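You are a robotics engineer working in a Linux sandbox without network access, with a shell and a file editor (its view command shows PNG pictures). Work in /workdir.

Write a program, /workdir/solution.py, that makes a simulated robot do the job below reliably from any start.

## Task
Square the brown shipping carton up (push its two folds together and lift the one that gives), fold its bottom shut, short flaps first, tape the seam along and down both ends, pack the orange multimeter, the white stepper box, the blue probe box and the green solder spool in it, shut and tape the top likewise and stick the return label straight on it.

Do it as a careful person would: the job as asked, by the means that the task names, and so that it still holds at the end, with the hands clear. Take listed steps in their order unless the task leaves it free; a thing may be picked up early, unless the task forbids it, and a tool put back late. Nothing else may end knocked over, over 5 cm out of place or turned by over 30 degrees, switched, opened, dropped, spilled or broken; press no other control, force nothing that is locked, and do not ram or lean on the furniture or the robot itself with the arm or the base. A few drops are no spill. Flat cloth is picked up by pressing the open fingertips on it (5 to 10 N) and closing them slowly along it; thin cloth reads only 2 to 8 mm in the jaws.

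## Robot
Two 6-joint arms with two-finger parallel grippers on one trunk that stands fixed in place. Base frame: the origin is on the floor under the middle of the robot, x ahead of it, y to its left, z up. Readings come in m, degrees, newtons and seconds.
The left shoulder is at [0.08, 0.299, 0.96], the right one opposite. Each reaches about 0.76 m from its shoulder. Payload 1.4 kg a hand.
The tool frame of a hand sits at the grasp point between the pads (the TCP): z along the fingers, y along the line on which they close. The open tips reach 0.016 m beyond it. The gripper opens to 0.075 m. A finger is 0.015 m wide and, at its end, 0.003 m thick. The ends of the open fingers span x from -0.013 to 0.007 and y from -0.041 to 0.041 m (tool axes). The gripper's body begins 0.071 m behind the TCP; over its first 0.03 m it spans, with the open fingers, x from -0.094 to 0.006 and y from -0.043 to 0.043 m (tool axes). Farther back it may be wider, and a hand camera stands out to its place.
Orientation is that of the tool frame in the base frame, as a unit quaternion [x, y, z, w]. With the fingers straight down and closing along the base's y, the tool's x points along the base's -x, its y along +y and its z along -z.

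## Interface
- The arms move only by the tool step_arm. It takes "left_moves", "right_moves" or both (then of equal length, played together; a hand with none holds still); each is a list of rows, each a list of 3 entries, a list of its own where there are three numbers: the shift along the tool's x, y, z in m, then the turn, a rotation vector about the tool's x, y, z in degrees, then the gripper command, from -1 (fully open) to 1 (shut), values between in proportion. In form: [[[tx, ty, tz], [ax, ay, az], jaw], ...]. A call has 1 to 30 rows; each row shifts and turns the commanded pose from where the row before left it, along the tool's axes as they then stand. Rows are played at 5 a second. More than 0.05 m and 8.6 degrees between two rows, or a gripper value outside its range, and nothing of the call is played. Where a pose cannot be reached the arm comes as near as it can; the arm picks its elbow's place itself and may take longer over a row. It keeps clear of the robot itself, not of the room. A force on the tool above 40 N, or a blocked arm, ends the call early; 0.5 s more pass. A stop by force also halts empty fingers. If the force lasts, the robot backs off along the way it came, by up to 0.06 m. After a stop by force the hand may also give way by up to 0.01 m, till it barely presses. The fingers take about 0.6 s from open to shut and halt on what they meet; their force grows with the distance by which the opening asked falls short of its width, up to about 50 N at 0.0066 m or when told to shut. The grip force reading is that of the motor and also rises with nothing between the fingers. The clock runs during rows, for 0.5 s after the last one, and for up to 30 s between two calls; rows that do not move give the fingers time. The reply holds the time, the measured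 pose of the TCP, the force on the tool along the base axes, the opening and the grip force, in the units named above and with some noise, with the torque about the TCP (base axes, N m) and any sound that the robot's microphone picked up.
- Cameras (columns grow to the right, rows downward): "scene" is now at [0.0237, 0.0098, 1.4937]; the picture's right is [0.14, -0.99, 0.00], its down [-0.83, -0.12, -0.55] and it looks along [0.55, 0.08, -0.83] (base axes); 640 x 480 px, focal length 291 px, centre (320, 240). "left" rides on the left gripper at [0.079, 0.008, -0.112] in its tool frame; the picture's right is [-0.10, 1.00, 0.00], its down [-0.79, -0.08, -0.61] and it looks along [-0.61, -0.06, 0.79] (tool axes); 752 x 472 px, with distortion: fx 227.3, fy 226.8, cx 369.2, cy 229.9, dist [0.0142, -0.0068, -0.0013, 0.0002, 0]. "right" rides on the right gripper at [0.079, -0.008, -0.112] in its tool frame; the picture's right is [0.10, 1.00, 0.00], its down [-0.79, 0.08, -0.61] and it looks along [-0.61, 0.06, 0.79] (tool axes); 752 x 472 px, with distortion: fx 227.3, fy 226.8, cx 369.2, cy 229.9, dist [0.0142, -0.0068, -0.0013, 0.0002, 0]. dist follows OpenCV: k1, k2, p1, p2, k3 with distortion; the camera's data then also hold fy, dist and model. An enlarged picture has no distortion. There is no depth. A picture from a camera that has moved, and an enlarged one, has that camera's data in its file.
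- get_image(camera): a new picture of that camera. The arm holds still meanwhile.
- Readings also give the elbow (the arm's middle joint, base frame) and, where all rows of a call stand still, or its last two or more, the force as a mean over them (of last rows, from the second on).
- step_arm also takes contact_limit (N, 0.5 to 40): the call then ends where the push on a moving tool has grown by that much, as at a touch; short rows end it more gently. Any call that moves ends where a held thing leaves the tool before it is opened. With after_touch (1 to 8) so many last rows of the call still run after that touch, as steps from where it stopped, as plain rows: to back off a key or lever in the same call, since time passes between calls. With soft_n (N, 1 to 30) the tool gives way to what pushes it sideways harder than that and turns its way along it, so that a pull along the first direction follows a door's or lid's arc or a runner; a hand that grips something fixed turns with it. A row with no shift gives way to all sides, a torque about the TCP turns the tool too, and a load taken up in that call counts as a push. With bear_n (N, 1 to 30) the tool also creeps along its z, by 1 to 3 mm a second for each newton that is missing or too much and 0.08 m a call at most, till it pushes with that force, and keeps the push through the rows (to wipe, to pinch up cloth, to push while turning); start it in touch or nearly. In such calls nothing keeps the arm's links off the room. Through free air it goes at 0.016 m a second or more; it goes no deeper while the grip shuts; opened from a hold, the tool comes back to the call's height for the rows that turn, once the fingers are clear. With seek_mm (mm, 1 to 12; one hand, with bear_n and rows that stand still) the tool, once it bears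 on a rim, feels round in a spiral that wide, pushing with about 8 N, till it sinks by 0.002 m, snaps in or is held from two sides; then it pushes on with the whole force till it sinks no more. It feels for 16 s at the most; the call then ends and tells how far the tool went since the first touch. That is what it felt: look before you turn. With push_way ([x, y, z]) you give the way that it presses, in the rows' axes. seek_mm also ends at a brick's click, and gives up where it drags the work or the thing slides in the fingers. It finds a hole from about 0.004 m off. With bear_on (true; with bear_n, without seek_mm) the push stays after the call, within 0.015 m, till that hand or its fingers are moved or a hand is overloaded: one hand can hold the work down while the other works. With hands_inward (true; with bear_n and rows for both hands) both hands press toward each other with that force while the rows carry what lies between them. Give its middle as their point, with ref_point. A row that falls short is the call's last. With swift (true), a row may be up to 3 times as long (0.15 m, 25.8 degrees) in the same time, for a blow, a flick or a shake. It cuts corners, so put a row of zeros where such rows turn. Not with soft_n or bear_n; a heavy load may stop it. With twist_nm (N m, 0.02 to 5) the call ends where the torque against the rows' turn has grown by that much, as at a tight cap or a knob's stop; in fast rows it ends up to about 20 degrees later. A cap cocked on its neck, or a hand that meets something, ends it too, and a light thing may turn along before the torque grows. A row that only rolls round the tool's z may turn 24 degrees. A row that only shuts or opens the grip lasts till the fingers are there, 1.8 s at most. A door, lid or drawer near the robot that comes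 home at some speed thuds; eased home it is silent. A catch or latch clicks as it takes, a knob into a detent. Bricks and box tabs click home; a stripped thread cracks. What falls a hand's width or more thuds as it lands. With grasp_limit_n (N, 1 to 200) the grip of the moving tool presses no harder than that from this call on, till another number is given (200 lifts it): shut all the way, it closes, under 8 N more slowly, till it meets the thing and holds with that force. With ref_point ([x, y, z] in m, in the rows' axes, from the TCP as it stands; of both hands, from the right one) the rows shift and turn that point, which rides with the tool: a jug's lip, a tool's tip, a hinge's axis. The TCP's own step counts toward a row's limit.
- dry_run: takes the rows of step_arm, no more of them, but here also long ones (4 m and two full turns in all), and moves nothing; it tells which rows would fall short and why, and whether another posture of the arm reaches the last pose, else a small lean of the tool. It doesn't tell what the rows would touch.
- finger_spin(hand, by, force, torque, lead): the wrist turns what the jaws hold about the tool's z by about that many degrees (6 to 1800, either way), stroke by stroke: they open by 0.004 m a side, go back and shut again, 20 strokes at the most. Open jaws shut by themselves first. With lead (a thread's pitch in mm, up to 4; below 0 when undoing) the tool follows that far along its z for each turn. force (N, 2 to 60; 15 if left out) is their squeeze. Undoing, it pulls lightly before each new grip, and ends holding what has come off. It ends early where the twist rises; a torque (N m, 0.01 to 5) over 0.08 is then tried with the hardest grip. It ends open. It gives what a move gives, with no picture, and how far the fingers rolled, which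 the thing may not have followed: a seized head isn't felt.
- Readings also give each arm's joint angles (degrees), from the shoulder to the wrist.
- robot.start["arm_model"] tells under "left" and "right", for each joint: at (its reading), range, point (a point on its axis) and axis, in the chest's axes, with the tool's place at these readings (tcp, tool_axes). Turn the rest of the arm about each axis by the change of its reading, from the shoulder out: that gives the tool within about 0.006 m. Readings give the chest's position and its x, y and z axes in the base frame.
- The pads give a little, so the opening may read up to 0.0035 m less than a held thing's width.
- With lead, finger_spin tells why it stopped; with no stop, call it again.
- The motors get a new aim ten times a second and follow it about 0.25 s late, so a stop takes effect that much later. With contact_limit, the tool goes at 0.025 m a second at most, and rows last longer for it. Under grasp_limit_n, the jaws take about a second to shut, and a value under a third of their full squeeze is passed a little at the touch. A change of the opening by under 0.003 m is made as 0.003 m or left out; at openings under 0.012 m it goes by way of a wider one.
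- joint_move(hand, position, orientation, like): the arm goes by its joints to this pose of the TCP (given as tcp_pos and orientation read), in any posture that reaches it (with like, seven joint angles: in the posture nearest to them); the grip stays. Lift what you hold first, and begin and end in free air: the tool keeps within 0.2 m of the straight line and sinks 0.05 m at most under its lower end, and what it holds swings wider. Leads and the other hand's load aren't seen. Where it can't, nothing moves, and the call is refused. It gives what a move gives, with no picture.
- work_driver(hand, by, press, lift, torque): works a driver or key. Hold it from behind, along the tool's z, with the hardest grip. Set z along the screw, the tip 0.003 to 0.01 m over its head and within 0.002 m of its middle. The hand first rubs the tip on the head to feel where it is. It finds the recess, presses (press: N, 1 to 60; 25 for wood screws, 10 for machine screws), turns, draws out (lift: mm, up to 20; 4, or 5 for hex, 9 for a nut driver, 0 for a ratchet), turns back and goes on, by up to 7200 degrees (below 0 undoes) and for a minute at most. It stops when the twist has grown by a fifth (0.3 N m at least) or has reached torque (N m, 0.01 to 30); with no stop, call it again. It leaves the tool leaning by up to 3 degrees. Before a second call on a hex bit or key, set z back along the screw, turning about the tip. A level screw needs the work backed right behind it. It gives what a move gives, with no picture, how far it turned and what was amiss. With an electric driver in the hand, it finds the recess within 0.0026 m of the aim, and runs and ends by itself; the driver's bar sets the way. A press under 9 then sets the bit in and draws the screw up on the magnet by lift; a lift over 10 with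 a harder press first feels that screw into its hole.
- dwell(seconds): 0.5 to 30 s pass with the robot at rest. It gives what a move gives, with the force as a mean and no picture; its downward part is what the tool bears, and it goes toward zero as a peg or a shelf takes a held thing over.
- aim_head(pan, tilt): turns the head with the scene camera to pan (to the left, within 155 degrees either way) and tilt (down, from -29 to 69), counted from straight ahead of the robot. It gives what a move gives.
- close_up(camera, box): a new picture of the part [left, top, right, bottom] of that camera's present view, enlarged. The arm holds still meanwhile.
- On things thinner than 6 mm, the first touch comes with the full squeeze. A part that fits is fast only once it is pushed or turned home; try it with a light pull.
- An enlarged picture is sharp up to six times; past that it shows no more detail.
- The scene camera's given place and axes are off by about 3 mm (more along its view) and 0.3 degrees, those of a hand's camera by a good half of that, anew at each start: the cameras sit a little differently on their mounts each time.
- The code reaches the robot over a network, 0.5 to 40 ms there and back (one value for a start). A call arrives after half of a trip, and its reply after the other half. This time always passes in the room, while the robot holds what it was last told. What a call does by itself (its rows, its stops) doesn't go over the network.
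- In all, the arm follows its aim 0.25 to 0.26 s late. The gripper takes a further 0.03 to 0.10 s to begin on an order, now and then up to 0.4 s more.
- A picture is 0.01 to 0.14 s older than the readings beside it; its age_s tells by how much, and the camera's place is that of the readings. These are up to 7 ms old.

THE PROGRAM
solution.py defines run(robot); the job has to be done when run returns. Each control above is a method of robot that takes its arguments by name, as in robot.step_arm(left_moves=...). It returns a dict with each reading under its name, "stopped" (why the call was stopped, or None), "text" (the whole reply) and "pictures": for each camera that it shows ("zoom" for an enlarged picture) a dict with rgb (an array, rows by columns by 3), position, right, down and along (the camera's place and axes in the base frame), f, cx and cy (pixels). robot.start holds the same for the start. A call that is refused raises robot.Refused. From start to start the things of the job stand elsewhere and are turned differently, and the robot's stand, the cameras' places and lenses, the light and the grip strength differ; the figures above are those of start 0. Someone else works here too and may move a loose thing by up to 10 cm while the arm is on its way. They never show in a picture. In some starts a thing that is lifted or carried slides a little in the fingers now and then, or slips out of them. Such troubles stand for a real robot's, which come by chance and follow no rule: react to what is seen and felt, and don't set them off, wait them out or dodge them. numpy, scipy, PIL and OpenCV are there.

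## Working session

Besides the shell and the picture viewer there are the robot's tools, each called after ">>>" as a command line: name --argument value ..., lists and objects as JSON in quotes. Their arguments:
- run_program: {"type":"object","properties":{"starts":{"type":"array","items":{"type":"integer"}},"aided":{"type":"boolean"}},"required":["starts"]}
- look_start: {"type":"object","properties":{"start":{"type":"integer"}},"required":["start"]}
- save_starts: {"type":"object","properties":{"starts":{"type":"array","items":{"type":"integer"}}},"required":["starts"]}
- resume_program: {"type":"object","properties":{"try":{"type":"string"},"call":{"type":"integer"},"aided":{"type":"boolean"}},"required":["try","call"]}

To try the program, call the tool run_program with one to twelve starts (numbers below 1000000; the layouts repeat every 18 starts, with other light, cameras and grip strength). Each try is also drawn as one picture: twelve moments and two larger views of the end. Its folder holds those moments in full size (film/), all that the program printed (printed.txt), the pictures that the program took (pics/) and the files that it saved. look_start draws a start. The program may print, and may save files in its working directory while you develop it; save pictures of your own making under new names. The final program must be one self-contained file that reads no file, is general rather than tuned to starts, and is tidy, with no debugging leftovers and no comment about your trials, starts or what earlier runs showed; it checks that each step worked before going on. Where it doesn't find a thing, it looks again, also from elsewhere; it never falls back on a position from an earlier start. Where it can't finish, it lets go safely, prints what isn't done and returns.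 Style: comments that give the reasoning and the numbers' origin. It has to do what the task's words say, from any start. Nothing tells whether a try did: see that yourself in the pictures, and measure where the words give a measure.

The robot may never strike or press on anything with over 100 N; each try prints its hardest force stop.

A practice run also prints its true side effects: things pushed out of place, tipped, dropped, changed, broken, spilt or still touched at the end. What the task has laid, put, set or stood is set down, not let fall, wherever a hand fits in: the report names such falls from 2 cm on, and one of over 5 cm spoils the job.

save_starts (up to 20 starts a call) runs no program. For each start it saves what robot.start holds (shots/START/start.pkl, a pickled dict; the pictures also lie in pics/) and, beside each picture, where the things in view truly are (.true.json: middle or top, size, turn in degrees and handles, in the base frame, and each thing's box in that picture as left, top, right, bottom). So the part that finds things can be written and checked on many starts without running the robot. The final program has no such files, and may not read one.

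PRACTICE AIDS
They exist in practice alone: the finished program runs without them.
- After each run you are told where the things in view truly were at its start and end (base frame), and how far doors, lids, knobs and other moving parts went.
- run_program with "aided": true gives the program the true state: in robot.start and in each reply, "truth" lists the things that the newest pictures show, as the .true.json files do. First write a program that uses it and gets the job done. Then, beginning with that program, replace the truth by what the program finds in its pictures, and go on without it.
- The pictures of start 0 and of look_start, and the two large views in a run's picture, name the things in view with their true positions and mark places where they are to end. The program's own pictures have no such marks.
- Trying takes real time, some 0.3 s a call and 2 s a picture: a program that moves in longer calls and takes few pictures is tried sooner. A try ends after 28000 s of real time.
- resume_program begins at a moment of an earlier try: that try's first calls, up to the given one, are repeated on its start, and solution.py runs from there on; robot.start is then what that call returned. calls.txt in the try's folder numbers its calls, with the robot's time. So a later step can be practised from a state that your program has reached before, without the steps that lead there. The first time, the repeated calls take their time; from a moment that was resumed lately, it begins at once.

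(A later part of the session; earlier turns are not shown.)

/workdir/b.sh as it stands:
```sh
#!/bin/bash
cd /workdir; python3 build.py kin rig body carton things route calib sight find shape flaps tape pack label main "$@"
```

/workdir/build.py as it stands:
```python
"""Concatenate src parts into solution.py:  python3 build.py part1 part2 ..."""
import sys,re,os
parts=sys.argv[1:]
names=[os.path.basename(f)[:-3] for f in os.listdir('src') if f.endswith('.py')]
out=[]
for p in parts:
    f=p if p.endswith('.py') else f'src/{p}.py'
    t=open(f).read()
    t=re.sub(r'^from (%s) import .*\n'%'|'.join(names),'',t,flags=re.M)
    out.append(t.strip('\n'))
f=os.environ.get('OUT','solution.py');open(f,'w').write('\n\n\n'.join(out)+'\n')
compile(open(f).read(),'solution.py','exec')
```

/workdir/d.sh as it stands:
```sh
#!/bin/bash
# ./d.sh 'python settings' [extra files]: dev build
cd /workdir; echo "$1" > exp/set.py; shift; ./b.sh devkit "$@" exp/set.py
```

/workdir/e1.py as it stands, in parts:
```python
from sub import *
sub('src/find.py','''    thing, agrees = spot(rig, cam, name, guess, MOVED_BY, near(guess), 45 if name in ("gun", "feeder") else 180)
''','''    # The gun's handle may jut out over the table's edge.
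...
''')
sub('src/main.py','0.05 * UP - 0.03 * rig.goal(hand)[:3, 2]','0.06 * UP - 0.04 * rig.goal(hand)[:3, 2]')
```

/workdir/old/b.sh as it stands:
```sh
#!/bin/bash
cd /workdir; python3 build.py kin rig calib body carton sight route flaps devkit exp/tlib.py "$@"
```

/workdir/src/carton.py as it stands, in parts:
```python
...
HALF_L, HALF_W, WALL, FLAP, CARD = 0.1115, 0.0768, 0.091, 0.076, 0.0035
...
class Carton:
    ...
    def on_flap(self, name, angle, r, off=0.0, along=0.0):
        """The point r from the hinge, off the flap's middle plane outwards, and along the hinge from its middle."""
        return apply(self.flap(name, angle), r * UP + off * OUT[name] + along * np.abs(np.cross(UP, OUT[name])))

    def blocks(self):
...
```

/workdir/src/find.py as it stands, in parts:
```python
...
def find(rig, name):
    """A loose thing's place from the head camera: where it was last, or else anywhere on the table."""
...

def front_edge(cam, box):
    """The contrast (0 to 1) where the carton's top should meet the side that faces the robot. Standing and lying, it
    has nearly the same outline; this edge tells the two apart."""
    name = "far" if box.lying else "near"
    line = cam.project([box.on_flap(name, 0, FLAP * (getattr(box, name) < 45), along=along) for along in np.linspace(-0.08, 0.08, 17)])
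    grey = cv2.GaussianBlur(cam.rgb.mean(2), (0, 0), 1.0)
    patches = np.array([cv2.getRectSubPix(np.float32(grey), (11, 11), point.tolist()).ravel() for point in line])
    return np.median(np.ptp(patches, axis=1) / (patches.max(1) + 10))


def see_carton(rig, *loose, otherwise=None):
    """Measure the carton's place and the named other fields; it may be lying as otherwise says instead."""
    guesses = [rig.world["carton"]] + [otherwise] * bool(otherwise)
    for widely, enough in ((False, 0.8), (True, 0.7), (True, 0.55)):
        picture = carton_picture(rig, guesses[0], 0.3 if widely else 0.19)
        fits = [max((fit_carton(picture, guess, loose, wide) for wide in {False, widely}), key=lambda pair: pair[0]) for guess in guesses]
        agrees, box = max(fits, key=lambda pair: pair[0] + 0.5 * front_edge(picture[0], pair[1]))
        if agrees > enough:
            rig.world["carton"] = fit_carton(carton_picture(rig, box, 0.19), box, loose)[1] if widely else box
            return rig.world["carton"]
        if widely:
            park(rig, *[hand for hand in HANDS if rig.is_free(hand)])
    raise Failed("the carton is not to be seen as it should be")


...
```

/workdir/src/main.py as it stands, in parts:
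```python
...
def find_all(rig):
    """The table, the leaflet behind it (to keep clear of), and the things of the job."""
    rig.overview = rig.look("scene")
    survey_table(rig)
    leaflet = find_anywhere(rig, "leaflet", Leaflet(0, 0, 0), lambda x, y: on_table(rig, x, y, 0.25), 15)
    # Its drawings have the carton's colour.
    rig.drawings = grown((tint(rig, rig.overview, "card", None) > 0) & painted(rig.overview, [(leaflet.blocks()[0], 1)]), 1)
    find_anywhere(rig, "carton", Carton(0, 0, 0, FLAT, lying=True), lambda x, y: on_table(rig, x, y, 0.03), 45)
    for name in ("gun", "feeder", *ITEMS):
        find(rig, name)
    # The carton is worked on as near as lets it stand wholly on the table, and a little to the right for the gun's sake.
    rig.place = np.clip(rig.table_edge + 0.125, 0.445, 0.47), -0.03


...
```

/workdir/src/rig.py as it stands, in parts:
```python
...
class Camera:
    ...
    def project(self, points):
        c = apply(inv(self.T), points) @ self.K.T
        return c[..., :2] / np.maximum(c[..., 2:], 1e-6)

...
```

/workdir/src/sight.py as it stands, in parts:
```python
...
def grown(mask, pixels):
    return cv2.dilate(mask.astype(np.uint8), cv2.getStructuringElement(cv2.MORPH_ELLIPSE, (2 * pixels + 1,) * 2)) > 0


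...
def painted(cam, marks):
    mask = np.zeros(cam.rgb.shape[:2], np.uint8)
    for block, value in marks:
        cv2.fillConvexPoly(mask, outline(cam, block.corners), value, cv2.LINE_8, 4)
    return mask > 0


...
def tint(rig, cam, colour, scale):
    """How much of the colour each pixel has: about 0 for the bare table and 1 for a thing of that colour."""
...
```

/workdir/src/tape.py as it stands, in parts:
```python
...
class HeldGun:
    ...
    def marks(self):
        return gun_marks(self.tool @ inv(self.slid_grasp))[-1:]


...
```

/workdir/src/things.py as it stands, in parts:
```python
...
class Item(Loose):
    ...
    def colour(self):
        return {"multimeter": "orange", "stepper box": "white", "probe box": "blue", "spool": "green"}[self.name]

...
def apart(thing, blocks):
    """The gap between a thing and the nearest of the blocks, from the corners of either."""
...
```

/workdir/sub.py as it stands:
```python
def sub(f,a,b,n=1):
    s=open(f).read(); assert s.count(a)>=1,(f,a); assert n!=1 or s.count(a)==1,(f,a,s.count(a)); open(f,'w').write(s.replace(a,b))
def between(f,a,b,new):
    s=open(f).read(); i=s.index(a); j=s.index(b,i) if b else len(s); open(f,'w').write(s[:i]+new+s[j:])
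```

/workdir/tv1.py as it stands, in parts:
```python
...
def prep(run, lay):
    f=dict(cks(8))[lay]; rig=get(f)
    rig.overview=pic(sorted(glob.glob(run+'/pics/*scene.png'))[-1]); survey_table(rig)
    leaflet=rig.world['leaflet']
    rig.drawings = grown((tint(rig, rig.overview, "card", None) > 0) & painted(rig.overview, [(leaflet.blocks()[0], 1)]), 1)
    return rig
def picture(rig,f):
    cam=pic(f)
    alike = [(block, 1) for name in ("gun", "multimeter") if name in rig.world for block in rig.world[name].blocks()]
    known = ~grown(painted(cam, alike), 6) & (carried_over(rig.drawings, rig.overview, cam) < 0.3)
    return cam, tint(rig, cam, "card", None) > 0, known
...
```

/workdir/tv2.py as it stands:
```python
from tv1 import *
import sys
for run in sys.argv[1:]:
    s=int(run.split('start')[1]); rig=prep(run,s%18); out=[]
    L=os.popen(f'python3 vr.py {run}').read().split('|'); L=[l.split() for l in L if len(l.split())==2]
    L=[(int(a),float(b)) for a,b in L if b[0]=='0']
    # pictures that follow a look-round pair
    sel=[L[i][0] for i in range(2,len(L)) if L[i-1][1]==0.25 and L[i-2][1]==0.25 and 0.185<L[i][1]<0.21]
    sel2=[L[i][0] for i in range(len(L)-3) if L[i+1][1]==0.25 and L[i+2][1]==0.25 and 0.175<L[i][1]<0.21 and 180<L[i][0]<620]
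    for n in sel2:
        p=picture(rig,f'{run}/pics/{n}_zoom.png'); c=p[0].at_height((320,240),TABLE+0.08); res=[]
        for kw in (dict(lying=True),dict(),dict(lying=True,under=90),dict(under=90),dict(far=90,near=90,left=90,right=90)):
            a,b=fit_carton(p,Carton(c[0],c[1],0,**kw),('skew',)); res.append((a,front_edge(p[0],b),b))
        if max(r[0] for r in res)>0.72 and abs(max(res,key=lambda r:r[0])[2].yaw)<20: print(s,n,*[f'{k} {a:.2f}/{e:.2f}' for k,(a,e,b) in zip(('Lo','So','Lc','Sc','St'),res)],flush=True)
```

```bash
cd /workdir && python3 - <<'E'
from sub import *
f='src/find.py'
between(f,'def front_edge(cam, box):','def see_carton(','''def mottling(cam, box):
    """How much the brightness varies on the side that should show as a bare wall: some 0.05 if it is one, and 0.2 or
    more if it is the open end. Standing and lying, the carton has nearly the same outline; this tells the two apart."""
    name = "far" if box.lying else "near"
    end = FLAP * (getattr(box, name) < 45)
    spots = [box.on_flap(name, 0, end - back, along=along) for back in np.arange(0.02, 0.15, 0.01) for along in np.arange(-0.09, 0.1, 0.01)]
    grey = cv2.remap(cv2.blur(cam.rgb, (5, 5)), np.float32([cam.project(spots)]), None, cv2.INTER_NEAREST).mean(-1)
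    return grey.std() / (grey.mean() + 1)


''')
sub(f,'pair[0] + 0.5 * front_edge(picture[0], pair[1])','pair[0] - 2 * mottling(picture[0], pair[1])')
f='src/main.py'
sub(f,'''    # Its drawings have the carton's colour.
    rig.drawings = grown((tint(rig, rig.overview, "card", None) > 0) & painted(rig.overview, [(leaflet.blocks()[0], 1)]), 1)
''','''    # Its drawings have the carton's colour, and the shade at its foot looks like a cut edge of the card.
    drawings = (tint(rig, rig.overview, "card", None) > 0) & painted(rig.overview, [(leaflet.blocks()[0], 1)])
    rig.drawings = grown(drawings | painted(rig.overview, leaflet.marks()), 1)
''')
sub('tv1.py','''grown((tint(rig, rig.overview, "card", None) > 0) & painted(rig.overview, [(leaflet.blocks()[0], 1)]), 1)''','''grown((tint(rig, rig.overview, "card", None) > 0) & painted(rig.overview, [(leaflet.blocks()[0], 1)]) | painted(rig.overview, leaflet.marks()), 1)''')
sub('tv2.py','front_edge','mottling')
E
grep -n "^def between" -A8 sub.py; grep -n "def mottling" -A12 src/find.py | tail -5; ./d.sh 'FROM, UNTIL, TRIES, VERBOSE = None, 1, 2, True'; (python3 tv2.py runs/169_start70 runs/169_start65 runs/169_start66 runs/156_start61 > /tmp/a.txt & python3 tv2.py runs/169_start67 runs/169_start69 runs/156_start62 runs/156_start63 > /tmp/b.txt; wait); cat /tmp/a.txt /tmp/b.txt; python3 tv1.py
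```

```text
3:def between(f,a,b,new):
4-    s=open(f).read(); i=s.index(a); j=s.index(b,i) if b else len(s); open(f,'w').write(s[:i]+new+s[j:])
197-
198-
199-def see_carton(rig, *loose, otherwise=None):
200-    """Measure the carton's place and the named other fields; it may be lying as otherwise says instead."""
201-    guesses = [rig.world["carton"]] + [otherwise] * bool(otherwise)
70 263 Lo 0.98/0.05 So 0.50/0.52 Lc 0.91/0.05 Sc 0.84/0.18 St 0.92/0.18
70 286 Lo 0.53/0.25 So 0.94/0.05 Lc 0.56/0.23 Sc 0.65/0.06 St 0.67/0.06
70 383 Lo 0.71/0.69 So 0.42/0.03 Lc 0.73/0.68 Sc 0.73/0.03 St 0.76/0.03
70 555 Lo 0.67/0.06 So 0.37/0.63 Lc 0.96/0.06 Sc 0.73/0.29 St 0.75/0.29
70 575 Lo 0.77/0.26 So 0.37/0.35 Lc 0.86/0.26 Sc 0.95/0.07 St 0.91/0.07
70 595 Lo 0.93/0.24 So 0.51/0.32 Lc 0.92/0.25 Sc 0.97/0.04 St 0.98/0.04
65 202 Lo 1.00/0.03 So 0.29/0.51 Lc 0.64/0.03 Sc 0.35/0.93 St 0.41/0.91
65 223 Lo 0.64/0.23 So 0.96/0.05 Lc 0.41/0.29 Sc 0.51/0.04 St 0.55/0.05
65 321 Lo 0.69/0.74 So 0.24/0.68 Lc 0.74/0.73 Sc 0.71/0.03 St 0.74/0.03
65 493 Lo 0.60/0.04 So 0.42/0.67 Lc 0.99/0.03 Sc 0.74/0.35 St 0.78/0.36
65 516 Lo 0.80/0.33 So 0.40/0.43 Lc 0.88/0.34 Sc 0.97/0.07 St 0.98/0.07
66 208 Lo 0.97/0.05 So 0.45/0.56 Lc 0.75/0.05 Sc 0.53/0.73 St 0.65/0.61
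66 230 Lo 0.56/0.18 So 0.83/0.07 Lc 0.51/0.27 Sc 0.64/0.07 St 0.68/0.07
66 332 Lo 0.60/0.68 So 0.38/0.04 Lc 0.80/0.68 Sc 0.84/0.04 St 0.86/0.04
66 512 Lo 0.61/0.06 So 0.32/0.63 Lc 0.85/0.06 Sc 0.60/0.37 St 0.61/0.36
66 534 Lo 0.92/0.26 So 0.38/0.33 Lc 0.91/0.26 Sc 0.92/0.08 St 0.93/0.08
61 202 Lo 0.92/0.05 So 0.35/0.49 Lc 0.88/0.05 Sc 0.77/0.33 St 0.84/0.28
61 223 Lo 0.60/0.21 So 0.92/0.06 Lc 0.42/0.28 Sc 0.52/0.06 St 0.56/0.06
61 316 Lo 0.74/0.69 So 0.45/0.04 Lc 0.78/0.70 Sc 0.75/0.03 St 0.79/0.03
61 486 Lo 0.79/0.06 So 0.25/0.58 Lc 0.94/0.06 Sc 0.70/0.45 St 0.70/0.40
61 509 Lo 0.87/0.25 So 0.41/0.31 Lc 0.87/0.25 Sc 0.97/0.06 St 0.96/0.06
67 208 Lo 0.99/0.03 So 0.42/0.56 Lc 0.73/0.02 Sc 0.39/0.81 St 0.37/0.83
67 231 Lo 0.49/0.33 So 0.82/0.06 Lc 0.34/0.28 Sc 0.30/0.07 St 0.21/0.06
67 504 Lo 0.78/0.03 So 0.23/0.55 Lc 0.98/0.03 Sc 0.77/0.33 St 0.78/0.33
67 522 Lo 0.42/0.29 So 0.42/0.37 Lc 0.88/0.28 Sc 0.98/0.08 St 0.97/0.08
69 208 Lo 1.00/0.04 So 0.43/0.55 Lc 0.90/0.04 Sc 0.63/0.56 St 0.61/0.61
69 236 Lo 0.58/0.24 So 1.00/0.08 Lc 0.51/0.20 Sc 0.65/0.07 St 0.63/0.07
69 336 Lo 0.64/0.61 So 0.48/0.04 Lc 0.71/0.65 Sc 0.71/0.04 St 0.78/0.04
69 522 Lo 0.44/0.04 So 0.44/0.68 Lc 1.00/0.04 Sc 0.83/0.33 St 0.86/0.33
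69 543 Lo 0.47/0.26 So 0.57/0.36 Lc 0.82/0.24 Sc 1.00/0.08 St 0.99/0.08
62 208 Lo 0.95/0.03 So 0.25/0.48 Lc 0.66/0.03 Sc 0.35/0.70 St 0.38/0.69
62 232 Lo 0.40/0.24 So 0.94/0.05 Lc 0.55/0.19 Sc 0.33/0.06 St 0.53/0.06
62 333 Lo 0.61/0.59 So 0.26/0.32 Lc 0.76/0.60 Sc 0.71/0.06 St 0.71/0.07
62 504 Lo 0.35/0.03 So 0.24/0.57 Lc 0.92/0.03 Sc 0.70/0.36 St 0.70/0.36
62 522 Lo 0.54/0.27 So 0.48/0.25 Lc 0.85/0.28 Sc 0.99/0.07 St 0.97/0.07
63 207 Lo 1.00/0.04 So 0.41/0.55 Lc 0.97/0.04 Sc 0.58/0.33 St 0.59/0.42
63 226 Lo 0.55/0.25 So 1.00/0.04 Lc 0.54/0.37 Sc 0.56/0.03 St 0.48/0.03
63 325 Lo 0.70/0.66 So 0.31/0.06 Lc 0.72/0.67 Sc 0.66/0.04 St 0.67/0.04
63 503 Lo 0.67/0.05 So 0.40/0.64 Lc 1.00/0.05 Sc 0.81/0.35 St 0.85/0.35
63 523 Lo 0.63/0.28 So 0.55/0.31 Lc 0.83/0.30 Sc 1.00/0.04 St 0.98/0.04
(0.460 -0.025 0.1) sk2.8 lying f0 n0
573 0.95 (0.431 0.004 -0.0) sk3.1 f0 n0
573 0.84 (0.474 0.003 2.1) sk1.7 lying f0 n0
575 0.95 (0.431 0.003 0.3) sk2.6 f0 n0
575 0.85 (0.474 0.003 2.2) sk1.6 lying f0 n0
```

View /workdir/pics/m.png

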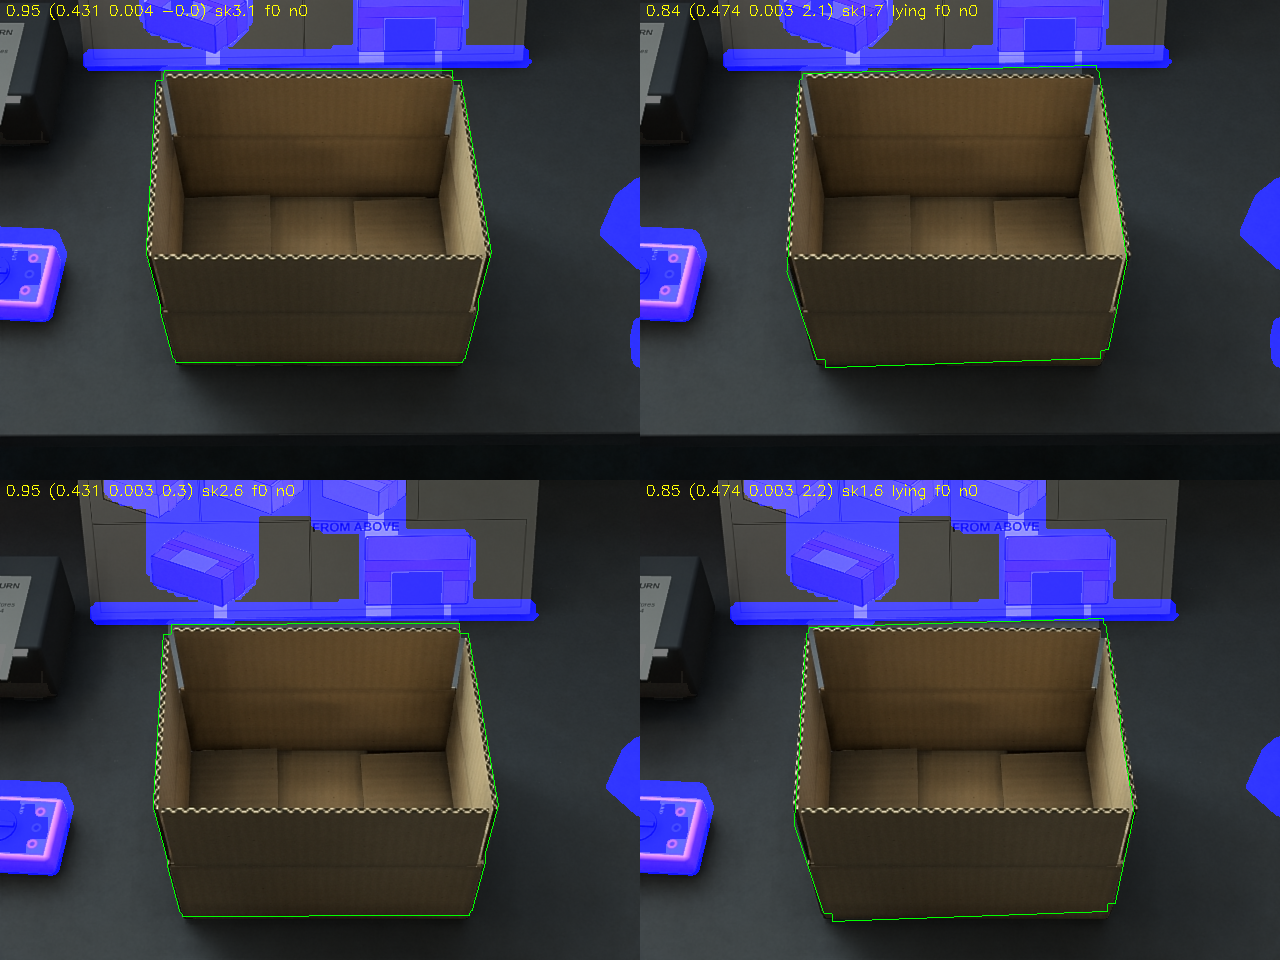

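```bash
cd /workdir && ./b.sh && cp solution.py old/plain_d.py && rm -rf src_d && cp -r src src_d && python3 -m pyflakes solution.py; wc -l solution.py; awk 'length>140' solution.py | wc -l
```

```text
2639 solution.py
0
python3.13: No module named pyflakes
```

>>> run_program --starts '[71,72,73,74,75,76]'

```text
start 71: the program ran to its end; ended at 2189 s after 1034 calls; force stops 0; side effects: none; picture: runs/172_start71/film.png
truly, at the start (base frame, m): brown shipping carton middle [0.374, 0.185, 0.742], turned -87.0 degrees; orange multimeter middle [0.343, 0.406, 0.755], turned -92.0 degrees; brown shipping carton inside top [0.335, 0.183, 0.818], turned -87.0 degrees; white stepper box middle [0.407, 0.505, 0.759], turned -20.0 degrees; blue probe box middle [0.318, 0.504, 0.752], turned 161.0 degrees; green solder spool middle [0.494, -0.331, 0.754], turned 20.0 degrees; return label middle [0.55, 0.41, 0.815], turned -88.0 degrees; brown shipping carton back bottom flap middle [0.298, 0.031, 0.751], turned to 0.0 degrees (shut 90.0, open 0.0); brown shipping carton back wall middle [0.382, 0.035, 0.751], turned to 178.0 degrees (shut 90.0, open 0.0); brown shipping carton front bottom flap middle [0.291, 0.181, 0.742], turned to 0.0 degrees (shut 90.0, open 0.0); brown shipping carton back top flap middle [0.465, 0.039, 0.751], turned to 0.0 degrees (shut 90.0, open 0.0); brown shipping carton left bottom flap middle [0.293, 0.216, 0.748], turned to 0.0 degrees (shut 90.0, open 0.0); brown shipping carton left wall middle [0.373, 0.22, 0.748], turned to 2.0 degrees (shut 90.0, open 0.0); brown shipping carton left top flap middle [0.453, 0.224, 0.748], turned to 0.0 degrees (shut 90.0, open 0.0); brown shipping carton front top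 flap middle [0.458, 0.189, 0.742], turned to 0.0 degrees (shut 90.0, open 0.0); label feeder middle [0.576, 0.411, 0.777], turned -88.0 degrees
truly, at the end (base frame, m): brown shipping carton middle [0.488, 0.037, 0.787], turned -36.0 degrees; blue probe box middle [0.518, -0.028, 0.759], turned 53.0 degrees; return label middle [0.464, -0.004, 0.835], turned -126.0 degrees; digit tube middle [0.407, -0.561, 0.778], turned -65.0 degrees; digit tube middle [0.407, -0.515, 0.778], turned -104.0 degrees; white sleeve middle [0.349, 0.636, 0.762], turned 90.0 degrees; digit tube middle [0.407, -0.469, 0.778], turned -82.0 degrees; white sleeve middle [0.349, 0.662, 0.762], turned 90.0 degrees; white sleeve middle [0.349, 0.688, 0.762], turned 90.0 degrees; digit tube middle [0.459, -0.561, 0.778], turned -118.0 degrees; digit tube middle [0.459, -0.515, 0.778], turned -78.0 degrees; ball castor middle [0.394, 0.675, 0.765], turned -90.0 degrees; white sleeve middle [0.349, 0.714, 0.762], turned 90.0 degrees; digit tube middle [0.459, -0.469, 0.778], turned -95.0 degrees; tube rack middle [0.433, -0.515, 0.748], turned -90.0 degrees; lithium cell middle [0.438, 0.675, 0.759], turned -90.0 degrees
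truly, parts that move: brown shipping carton back bottom flap turns from 90 (shut) to 0 (open) degrees: 0 at the start, -9 to 90.3 on the way, 90 at the end; brown shipping carton back wall turns from 90 (shut) to 0 (open) degrees: 178 at the start, 45 to 178 on the way, 92.6 at the end; brown shipping carton front bottom flap turns from 90 (shut) to 0 (open) degrees: 0 at the start, -8.3 to 90.3 on the way, 90 at the end; brown shipping carton back top flap turns from 90 (shut) to 0 (open) degrees: 0 at the start, -1.7 to 90.3 on the way, 89.9 at the end; brown shipping carton left bottom flap turns from 90 (shut) to 0 (open) degrees: 0 at the start, 0 to 129.8 on the way, 89.7 at the end; brown shipping carton left wall turns from 90 (shut) to 0 (open) degrees: 2 at the start, 2 to 135 on the way, 87.4 at the end; brown shipping carton left top flap turns from 90 (shut) to 0 (open) degrees: 0 at the start, 0 to 115.6 on the way, 89.8 at the end; brown shipping carton front top flap turns from 90 (shut) to 0 (open) degrees: 0 at the start, -9.7 to 90.3 on the way, 90.1 at the end
the label is 0.7 degrees off the seam
done

start 72: the program ran to its end; ended at 1097 s after 446 calls; force stops 1, the hardest at 40 N; side effects: none; picture: runs/172_start72/film.png
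truly, at the start (base frame, m): brown shipping carton middle [0.487, 0.125, 0.742], turned -90.0 degrees; orange multimeter middle [0.372, 0.333, 0.755], turned 164.0 degrees; brown shipping carton inside top [0.447, 0.125, 0.818], turned -90.0 degrees; white stepper box middle [0.362, 0.445, 0.759], turned -40.0 degrees; blue probe box middle [0.495, 0.316, 0.752], turned -167.0 degrees; green solder spool middle [0.492, -0.36, 0.754], turned -75.0 degrees; return label middle [0.597, 0.36, 0.815], turned -90.0 degrees; brown shipping carton back bottom flap middle [0.403, -0.025, 0.751], turned to 0.0 degrees (shut 90.0, open 0.0); brown shipping carton front bottom flap middle [0.403, 0.125, 0.742], turned to 0.0 degrees (shut 90.0, open 0.0); brown shipping carton back wall middle [0.487, -0.025, 0.751], turned to 178.0 degrees (shut 90.0, open 0.0); brown shipping carton left bottom flap middle [0.407, 0.16, 0.748], turned to 0.0 degrees (shut 90.0, open 0.0); white sleeve middle [0.399, 0.586, 0.762], turned 90.0 degrees; brown shipping carton left wall middle [0.487, 0.16, 0.748], turned to 2.0 degrees (shut 90.0, open 0.0); white sleeve middle [0.399, 0.612, 0.762], turned 90.0 degrees; brown shipping carton back top flap middle [0.571, -0.025, 0.751], turned to 0.0 degrees (shut 90.0, open 0.0); label feeder middle [0.623, 0.36, 0.777], turned -90.0 degrees
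truly, at the end (base frame, m): brown shipping carton middle [0.393, -0.097, 0.861], turned -36.0 degrees; orange multimeter middle [0.372, 0.333, 0.755], turned 164.0 degrees; brown shipping carton inside top [0.438, -0.035, 0.901], turned -36.0 degrees; white stepper box middle [0.362, 0.445, 0.759], turned -40.0 degrees; blue probe box middle [0.495, 0.316, 0.752], turned -167.0 degrees; green solder spool middle [0.398, -0.365, 0.754], turned -77.0 degrees; return label middle [0.597, 0.36, 0.815], turned -90.0 degrees; white sleeve middle [0.399, 0.586, 0.762], turned 90.0 degrees; white sleeve middle [0.399, 0.612, 0.762], turned 90.0 degrees; white sleeve middle [0.399, 0.638, 0.762], turned 90.0 degrees; white sleeve middle [0.399, 0.664, 0.762], turned 90.0 degrees; digit tube middle [0.457, -0.565, 0.778], turned -104.0 degrees; digit tube middle [0.457, -0.519, 0.778], turned -82.0 degrees; digit tube middle [0.457, -0.611, 0.778], turned -65.0 degrees; ball castor middle [0.444, 0.625, 0.765], turned -90.0 degrees; red thumb nut middle [0.358, 0.734, 0.746], turned -90.0 degrees
truly, parts that move: brown shipping carton back bottom flap turns from 90 (shut) to 0 (open) degrees: 0 at the start, -9.8 to 90.3 on the way, 53 at the end; brown shipping carton front bottom flap turns from 90 (shut) to 0 (open) degrees: 0 at the start, -9.6 to 90.3 on the way, 45.2 at the end; brown shipping carton back wall turns from 90 (shut) to 0 (open) degrees: 178 at the start, 45 to 178 on the way, 92.5 at the end; brown shipping carton left bottom flap turns from 90 (shut) to 0 (open) degrees: 0 at the start, 0 to 123.6 on the way, 88.6 at the end; brown shipping carton left wall turns from 90 (shut) to 0 (open) degrees: 2 at the start, 2 to 135 on the way, 87.5 at the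 end; brown shipping carton back top flap turns from 90 (shut) to 0 (open) degrees: 0 at the start, -0.9 to 2 on the way, -0.3 at the end; brown shipping carton left top flap turns from 90 (shut) to 0 (open) degrees: 0 at the start, 0 to 0 on the way, 0 at the end; brown shipping carton front top flap turns from 90 (shut) to 0 (open) degrees: 0 at the start, -0.1 to 2 on the way, 0.8 at the end
could not tape the bottom: the gun is not to be seen
could not tape the bottom: the gun is not to be seen
could not tape the bottom: the gun is not to be seen
could not tape the bottom: the gun is not to be seen
stopped because the gun is not to be seen; not done: tape the bottom; tip the carton over; stand the carton on its bottom; pack the multimeter; pack the stepper box; pack the probe box; pack the spool; fold the top's short flaps; crease the top's long flaps; tape the top; lay the label on; press the label down; put the tape gun back

start 73: the program ran to its end; ended at 2297 s after 1083 calls; force stops 0; side effects: none; picture: runs/172_start73/film.png
truly, at the start (base frame, m): brown shipping carton middle [0.403, 0.024, 0.742], turned -80.0 degrees; orange multimeter middle [0.353, 0.219, 0.755], turned 94.0 degrees; brown shipping carton inside top [0.364, 0.017, 0.818], turned -80.0 degrees; white stepper box middle [0.348, 0.369, 0.759], turned 26.0 degrees; blue probe box middle [0.476, 0.38, 0.752], turned -136.0 degrees; green solder spool middle [0.486, -0.5, 0.754], turned -4.0 degrees; return label middle [0.49, 0.26, 0.815], turned -101.0 degrees; white sleeve middle [0.349, 0.564, 0.762], turned 90.0 degrees; white sleeve middle [0.349, 0.538, 0.762], turned 90.0 degrees; white sleeve middle [0.349, 0.512, 0.762], turned 90.0 degrees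; red thumb nut middle [0.308, 0.634, 0.746], turned -90.0 degrees; white sleeve middle [0.349, 0.486, 0.762], turned 90.0 degrees; ball castor middle [0.394, 0.525, 0.765], turned -90.0 degrees; brown shipping carton back bottom flap middle [0.347, -0.139, 0.751], turned to 0.0 degrees (shut 90.0, open 0.0); red thumb nut middle [0.359, 0.634, 0.746], turned -90.0 degrees; brown shipping carton front bottom flap middle [0.321, 0.009, 0.742], turned to 0.0 degrees (shut 90.0, open 0.0)
truly, at the end (base frame, m): blue probe box middle [0.511, -0.035, 0.759], turned 54.0 degrees; return label middle [0.463, -0.016, 0.835], turned -126.0 degrees; white sleeve middle [0.349, 0.564, 0.762], turned 90.0 degrees; white sleeve middle [0.349, 0.538, 0.762], turned 90.0 degrees; white sleeve middle [0.349, 0.512, 0.762], turned 90.0 degrees; white sleeve middle [0.349, 0.486, 0.762], turned 90.0 degrees; red thumb nut middle [0.308, 0.634, 0.746], turned -90.0 degrees; digit tube middle [0.407, -0.619, 0.778], turned -82.0 degrees; ball castor middle [0.394, 0.525, 0.765], turned -90.0 degrees; digit tube middle [0.407, -0.665, 0.778], turned -104.0 degrees; red thumb nut middle [0.359, 0.634, 0.746], turned -90.0 degrees; red thumb nut middle [0.308, 0.69, 0.746], turned -90.0 degrees; digit tube middle [0.407, -0.711, 0.778], turned -65.0 degrees; red thumb nut middle [0.359, 0.69, 0.746], turned -90.0 degrees; digit tube middle [0.459, -0.619, 0.778], turned -95.0 degrees; lithium cell middle [0.438, 0.525, 0.759], turned -90.0 degrees
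truly, parts that move: brown shipping carton back bottom flap turns from 90 (shut) to 0 (open) degrees: 0 at the start, -9.4 to 90.3 on the way, 90 at the end; brown shipping carton front bottom flap turns from 90 (shut) to 0 (open) degrees: 0 at the start, -7.5 to 90.3 on the way, 90 at the end; brown shipping carton left bottom flap turns from 90 (shut) to 0 (open) degrees: 0 at the start, 0 to 130.3 on the way, 89.7 at the end; brown shipping carton back wall turns from 90 (shut) to 0 (open) degrees: 178 at the start, 45 to 178 on the way, 92.6 at the end; brown shipping carton left wall turns from 90 (shut) to 0 (open) degrees: 2 at the start, 2 to 135 on the way, 87.4 at the end; brown shipping carton back top flap turns from 90 (shut) to 0 (open) degrees: 0 at the start, -2.1 to 90.3 on the way, 89.9 at the end; brown shipping carton front top flap turns from 90 (shut) to 0 (open) degrees: 0 at the start, -9.2 to 90.3 on the way, 90.1 at the end; brown shipping carton left top flap turns from 90 (shut) to 0 (open) degrees: 0 at the start, 0 to 117 on the way, 89.8 at the end
could not pack the multimeter: stopped in row 5 (left hand): the held thing left the tool; the commanded pose is now the measured one
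the label is 1.0 degrees off the seam
done

start 74: the program ran to its end; ended at 2337 s after 1085 calls; force stops 0; side effects: none; picture: runs/172_start74/film.png
truly, at the start (base frame, m): orange multimeter middle [0.402, 0.387, 0.755], turned -80.0 degrees; brown shipping carton inside top [0.447, 0.125, 0.818], turned -90.0 degrees; white stepper box middle [0.437, 0.481, 0.759], turned -81.0 degrees; blue probe box middle [0.517, 0.331, 0.752], turned -179.0 degrees; green solder spool middle [0.492, -0.36, 0.754], turned -75.0 degrees; return label middle [0.597, 0.36, 0.815], turned -90.0 degrees; brown shipping carton back bottom flap middle [0.403, -0.025, 0.751], turned to 0.0 degrees (shut 90.0, open 0.0); brown shipping carton right bottom flap middle [0.407, -0.06, 0.744], turned to -0.0 degrees (shut 90.0, open 0.0); brown shipping carton front bottom flap middle [0.403, 0.125, 0.742], turned to 0.0 degrees (shut 90.0, open 0.0); brown shipping carton back wall middle [0.487, -0.025, 0.751], turned to 178.0 degrees (shut 90.0, open 0.0); brown shipping carton left bottom flap middle [0.407, 0.16, 0.748], turned to 0.0 degrees (shut 90.0, open 0.0); white sleeve middle [0.399, 0.586, 0.762], turned 90.0 degrees; white sleeve middle [0.399, 0.612, 0.762], turned 90.0 degrees; white sleeve middle [0.399, 0.638, 0.762], turned 90.0 degrees; white sleeve middle [0.399, 0.664, 0.762], turned 90.0 degrees; brown shipping carton left wall middle [0.487, 0.16, 0.748], turned to 2.0 degrees (shut 90.0, open 0.0)
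truly, at the end (base frame, m): blue probe box middle [0.522, -0.04, 0.759], turned 53.0 degrees; return label middle [0.463, -0.015, 0.835], turned -126.0 degrees; white sleeve middle [0.399, 0.586, 0.762], turned 90.0 degrees; white sleeve middle [0.399, 0.612, 0.762], turned 90.0 degrees; digit tube middle [0.457, -0.565, 0.778], turned -104.0 degrees; digit tube middle [0.457, -0.519, 0.778], turned -82.0 degrees; white sleeve middle [0.399, 0.638, 0.762], turned 90.0 degrees; digit tube middle [0.457, -0.611, 0.778], turned -65.0 degrees; white sleeve middle [0.399, 0.664, 0.762], turned 90.0 degrees; ball castor middle [0.444, 0.625, 0.765], turned -90.0 degrees; red thumb nut middle [0.358, 0.734, 0.746], turned -90.0 degrees; digit tube middle [0.509, -0.565, 0.778], turned -78.0 degrees; digit tube middle [0.509, -0.519, 0.778], turned -95.0 degrees; digit tube middle [0.509, -0.611, 0.778], turned -118.0 degrees; tube rack middle [0.483, -0.565, 0.748], turned -90.0 degrees; red thumb nut middle [0.409, 0.734, 0.746], turned -90.0 degrees
truly, parts that move: brown shipping carton back bottom flap turns from 90 (shut) to 0 (open) degrees: 0 at the start, -10.3 to 90.3 on the way, 90 at the end; brown shipping carton right bottom flap turns from 90 (shut) to 0 (open) degrees: -0 at the start, -0 to 129.5 on the way, 89.7 at the end; brown shipping carton front bottom flap turns from 90 (shut) to 0 (open) degrees: 0 at the start, -12.8 to 90.3 on the way, 90 at the end; brown shipping carton back wall turns from 90 (shut) to 0 (open) degrees: 178 at the start, 45 to 178 on the way, 92.6 at the end; brown shipping carton left bottom flap turns from 90 (shut) to 0 (open) degrees: 0 at the start, 0 to 129.7 on the way, 89.7 at the end; brown shipping carton left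 wall turns from 90 (shut) to 0 (open) degrees: 2 at the start, 2 to 135 on the way, 87.4 at the end; brown shipping carton back top flap turns from 90 (shut) to 0 (open) degrees: 0 at the start, -1.9 to 90.3 on the way, 90 at the end; brown shipping carton left top flap turns from 90 (shut) to 0 (open) degrees: 0 at the start, 0 to 115 on the way, 89.8 at the end
could not pack the stepper box: the stepper box cannot be reached
the label is 1.0 degrees off the seam
done

start 75: the program ran to its end; ended at 2222 s after 1046 calls; force stops 0; side effects: none; picture: runs/172_start75/film.png
truly, at the start (base frame, m): brown shipping carton middle [0.488, -0.008, 0.742], turned -68.0 degrees; orange multimeter middle [0.455, 0.196, 0.755], turned -74.0 degrees; brown shipping carton inside top [0.451, -0.022, 0.818], turned -68.0 degrees; white stepper box middle [0.573, 0.225, 0.759], turned -19.0 degrees; blue probe box middle [0.497, 0.356, 0.752], turned -65.0 degrees; green solder spool middle [0.5, -0.49, 0.754], turned 175.0 degrees; return label middle [0.692, 0.257, 0.815], turned -61.0 degrees; brown shipping carton front bottom flap middle [0.41, -0.039, 0.742], turned to 0.0 degrees (shut 90.0, open 0.0); brown shipping carton left bottom flap middle [0.401, -0.005, 0.748], turned to 0.0 degrees (shut 90.0, open 0.0); brown shipping carton back bottom flap middle [0.467, -0.178, 0.751], turned to 0.0 degrees (shut 90.0, open 0.0); white sleeve middle [0.449, 0.486, 0.762], turned 90.0 degrees; white sleeve middle [0.449, 0.512, 0.762], turned 90.0 degrees; white sleeve middle [0.449, 0.538, 0.762], turned 90.0 degrees; brown shipping carton left wall middle [0.475, 0.025, 0.748], turned to 2.0 degrees (shut 90.0, open 0.0); white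 sleeve middle [0.449, 0.564, 0.762], turned 90.0 degrees; brown shipping carton back wall middle [0.544, -0.146, 0.751], turned to 178.0 degrees (shut 90.0, open 0.0)
truly, at the end (base frame, m): brown shipping carton middle [0.508, 0.034, 0.787], turned -37.0 degrees; blue probe box middle [0.533, -0.035, 0.759], turned 51.0 degrees; return label middle [0.479, -0.009, 0.835], turned -128.0 degrees; red thumb nut middle [0.408, 0.634, 0.746], turned -90.0 degrees; white sleeve middle [0.449, 0.564, 0.762], turned 90.0 degrees; white sleeve middle [0.449, 0.538, 0.762], turned 90.0 degrees; white sleeve middle [0.449, 0.512, 0.762], turned 90.0 degrees; white sleeve middle [0.449, 0.486, 0.762], turned 90.0 degrees; red thumb nut middle [0.408, 0.69, 0.746], turned -90.0 degrees; red thumb nut middle [0.459, 0.634, 0.746], turned -90.0 degrees; digit tube middle [0.507, -0.619, 0.778], turned -82.0 degrees; ball castor middle [0.494, 0.525, 0.765], turned -90.0 degrees; digit tube middle [0.507, -0.665, 0.778], turned -104.0 degrees; red thumb nut middle [0.459, 0.69, 0.746], turned -90.0 degrees; digit tube middle [0.507, -0.711, 0.778], turned -65.0 degrees; digit tube middle [0.559, -0.619, 0.778], turned -95.0 degrees
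truly, parts that move: brown shipping carton front bottom flap turns from 90 (shut) to 0 (open) degrees: 0 at the start, -11.7 to 90.3 on the way, 90 at the end; brown shipping carton left bottom flap turns from 90 (shut) to 0 (open) degrees: 0 at the start, 0 to 128.9 on the way, 89.7 at the end; brown shipping carton back bottom flap turns from 90 (shut) to 0 (open) degrees: 0 at the start, -8.7 to 90.3 on the way, 90 at the end; brown shipping carton left wall turns from 90 (shut) to 0 (open) degrees: 2 at the start, 2 to 135 on the way, 87.5 at the end; brown shipping carton back wall turns from 90 (shut) to 0 (open) degrees: 178 at the start, 45 to 178 on the way, 92.5 at the end; brown shipping carton left top flap turns from 90 (shut) to 0 (open) degrees: 0 at the start, 0 to 114.9 on the way, 89.7 at the end; brown shipping carton front top flap turns from 90 (shut) to 0 (open) degrees: 0 at the start, -9.4 to 90.3 on the way, 90.1 at the end; brown shipping carton back top flap turns from 90 (shut) to 0 (open) degrees: -0 at the start, -3.2 to 90.3 on the way, 89.9 at the end
the label is 0.8 degrees off the seam
done

start 76: the program ran to its end; ended at 1423 s after 664 calls; force stops 0; side effects: pc solder on the floor; pc solder was dropped, not set down; picture: runs/172_start76/film.png
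truly, at the start (base frame, m): brown shipping carton middle [0.468, 0.128, 0.742], turned -78.0 degrees; orange multimeter middle [0.406, 0.39, 0.755], turned 167.0 degrees; brown shipping carton inside top [0.43, 0.12, 0.818], turned -78.0 degrees; white stepper box middle [0.376, 0.506, 0.759], turned -147.0 degrees; blue probe box middle [0.531, 0.438, 0.752], turned -86.0 degrees; green solder spool middle [0.371, -0.354, 0.754], turned -171.0 degrees; return label middle [0.637, 0.428, 0.815], turned -111.0 degrees; brown shipping carton back bottom flap middle [0.417, -0.036, 0.751], turned to 0.0 degrees (shut 90.0, open 0.0); white sleeve middle [0.399, 0.636, 0.762], turned 90.0 degrees; white sleeve middle [0.399, 0.662, 0.762], turned 90.0 degrees; brown shipping carton front bottom flap middle [0.386, 0.111, 0.742], turned to 0.0 degrees (shut 90.0, open 0.0); white sleeve middle [0.399, 0.688, 0.762], turned 90.0 degrees; brown shipping carton left bottom flap middle [0.383, 0.146, 0.748], turned to 0.0 degrees (shut 90.0, open 0.0); white sleeve middle [0.399, 0.714, 0.762], turned 90.0 degrees; ball castor middle [0.444, 0.675, 0.765], turned -90.0 degrees; red thumb nut middle [0.358, 0.784, 0.746], turned -90.0 degrees
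truly, at the end (base frame, m): brown shipping carton middle [0.507, 0.034, 0.787], turned -54.0 degrees; orange multimeter middle [0.455, 0.04, 0.762], turned -145.0 degrees; brown shipping carton inside top [0.445, -0.011, 0.748], turned -54.0 degrees; white stepper box middle [0.408, 0.005, 0.766], turned -144.0 degrees; blue probe box middle [0.513, -0.043, 0.759], turned -144.0 degrees; return label middle [0.637, 0.428, 0.815], turned -111.0 degrees; blue tape gun middle [0.396, -0.233, 0.769], turned -47.0 degrees; brown shipping carton back top flap middle [0.386, -0.062, 0.871], turned to -1.4 degrees (shut 90.0, open 0.0); brown shipping carton back wall middle [0.387, -0.061, 0.788], turned to 92.6 degrees (shut 90.0, open 0.0); digit tube middle [0.457, -0.469, 0.778], turned -82.0 degrees; brown shipping carton right top flap middle [0.513, -0.104, 0.867], turned to 0.1 degrees (shut 90.0, open 0.0); digit tube middle [0.457, -0.515, 0.778], turned -104.0 degrees; brown shipping carton right wall middle [0.513, -0.104, 0.787], turned to 87.4 degrees (shut 90.0, open 0.0); brown shipping carton back bottom flap middle [0.418, -0.039, 0.742], turned to 89.9 degrees (shut 90.0, open 0.0); digit tube middle [0.509, -0.469, 0.778], turned -95.0 degrees; brown shipping carton right bottom flap middle [0.489, -0.074, 0.745], turned to 89.7 degrees (shut 90.0, open 0.0)
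truly, parts that move: brown shipping carton back bottom flap turns from 90 (shut) to 0 (open) degrees: 0 at the start, -9.4 to 90.3 on the way, 89.9 at the end; brown shipping carton front bottom flap turns from 90 (shut) to 0 (open) degrees: 0 at the start, -11.1 to 90.3 on the way, 90 at the end; brown shipping carton left bottom flap turns from 90 (shut) to 0 (open) degrees: 0 at the start, 0 to 130.2 on the way, 89.7 at the end; brown shipping carton back wall turns from 90 (shut) to 0 (open) degrees: 178 at the start, 45 to 178 on the way, 92.6 at the end; brown shipping carton left wall turns from 90 (shut) to 0 (open) degrees: 2 at the start, 2 to 135 on the way, 87.4 at the end; brown shipping carton back top flap turns from 90 (shut) to 0 (open) degrees: 0 at the start, -2.9 to 2.2 on the way, -1.4 at the end; brown shipping carton left top flap turns from 90 (shut) to 0 (open) degrees: 0 at the start, 0 to 0 on the way, 0 at the end; brown shipping carton front top flap turns from 90 (shut) to 0 (open) degrees: 0 at the start, -9.6 to 2.1 on the way, 0.6 at the end
could not pack the spool: there is no place to take the spool anew
stopped because there is no place to take the spool anew; not done: pack the spool; fold the top's short flaps; crease the top's long flaps; tape the top; lay the label on; press the label down; put the tape gun back
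```

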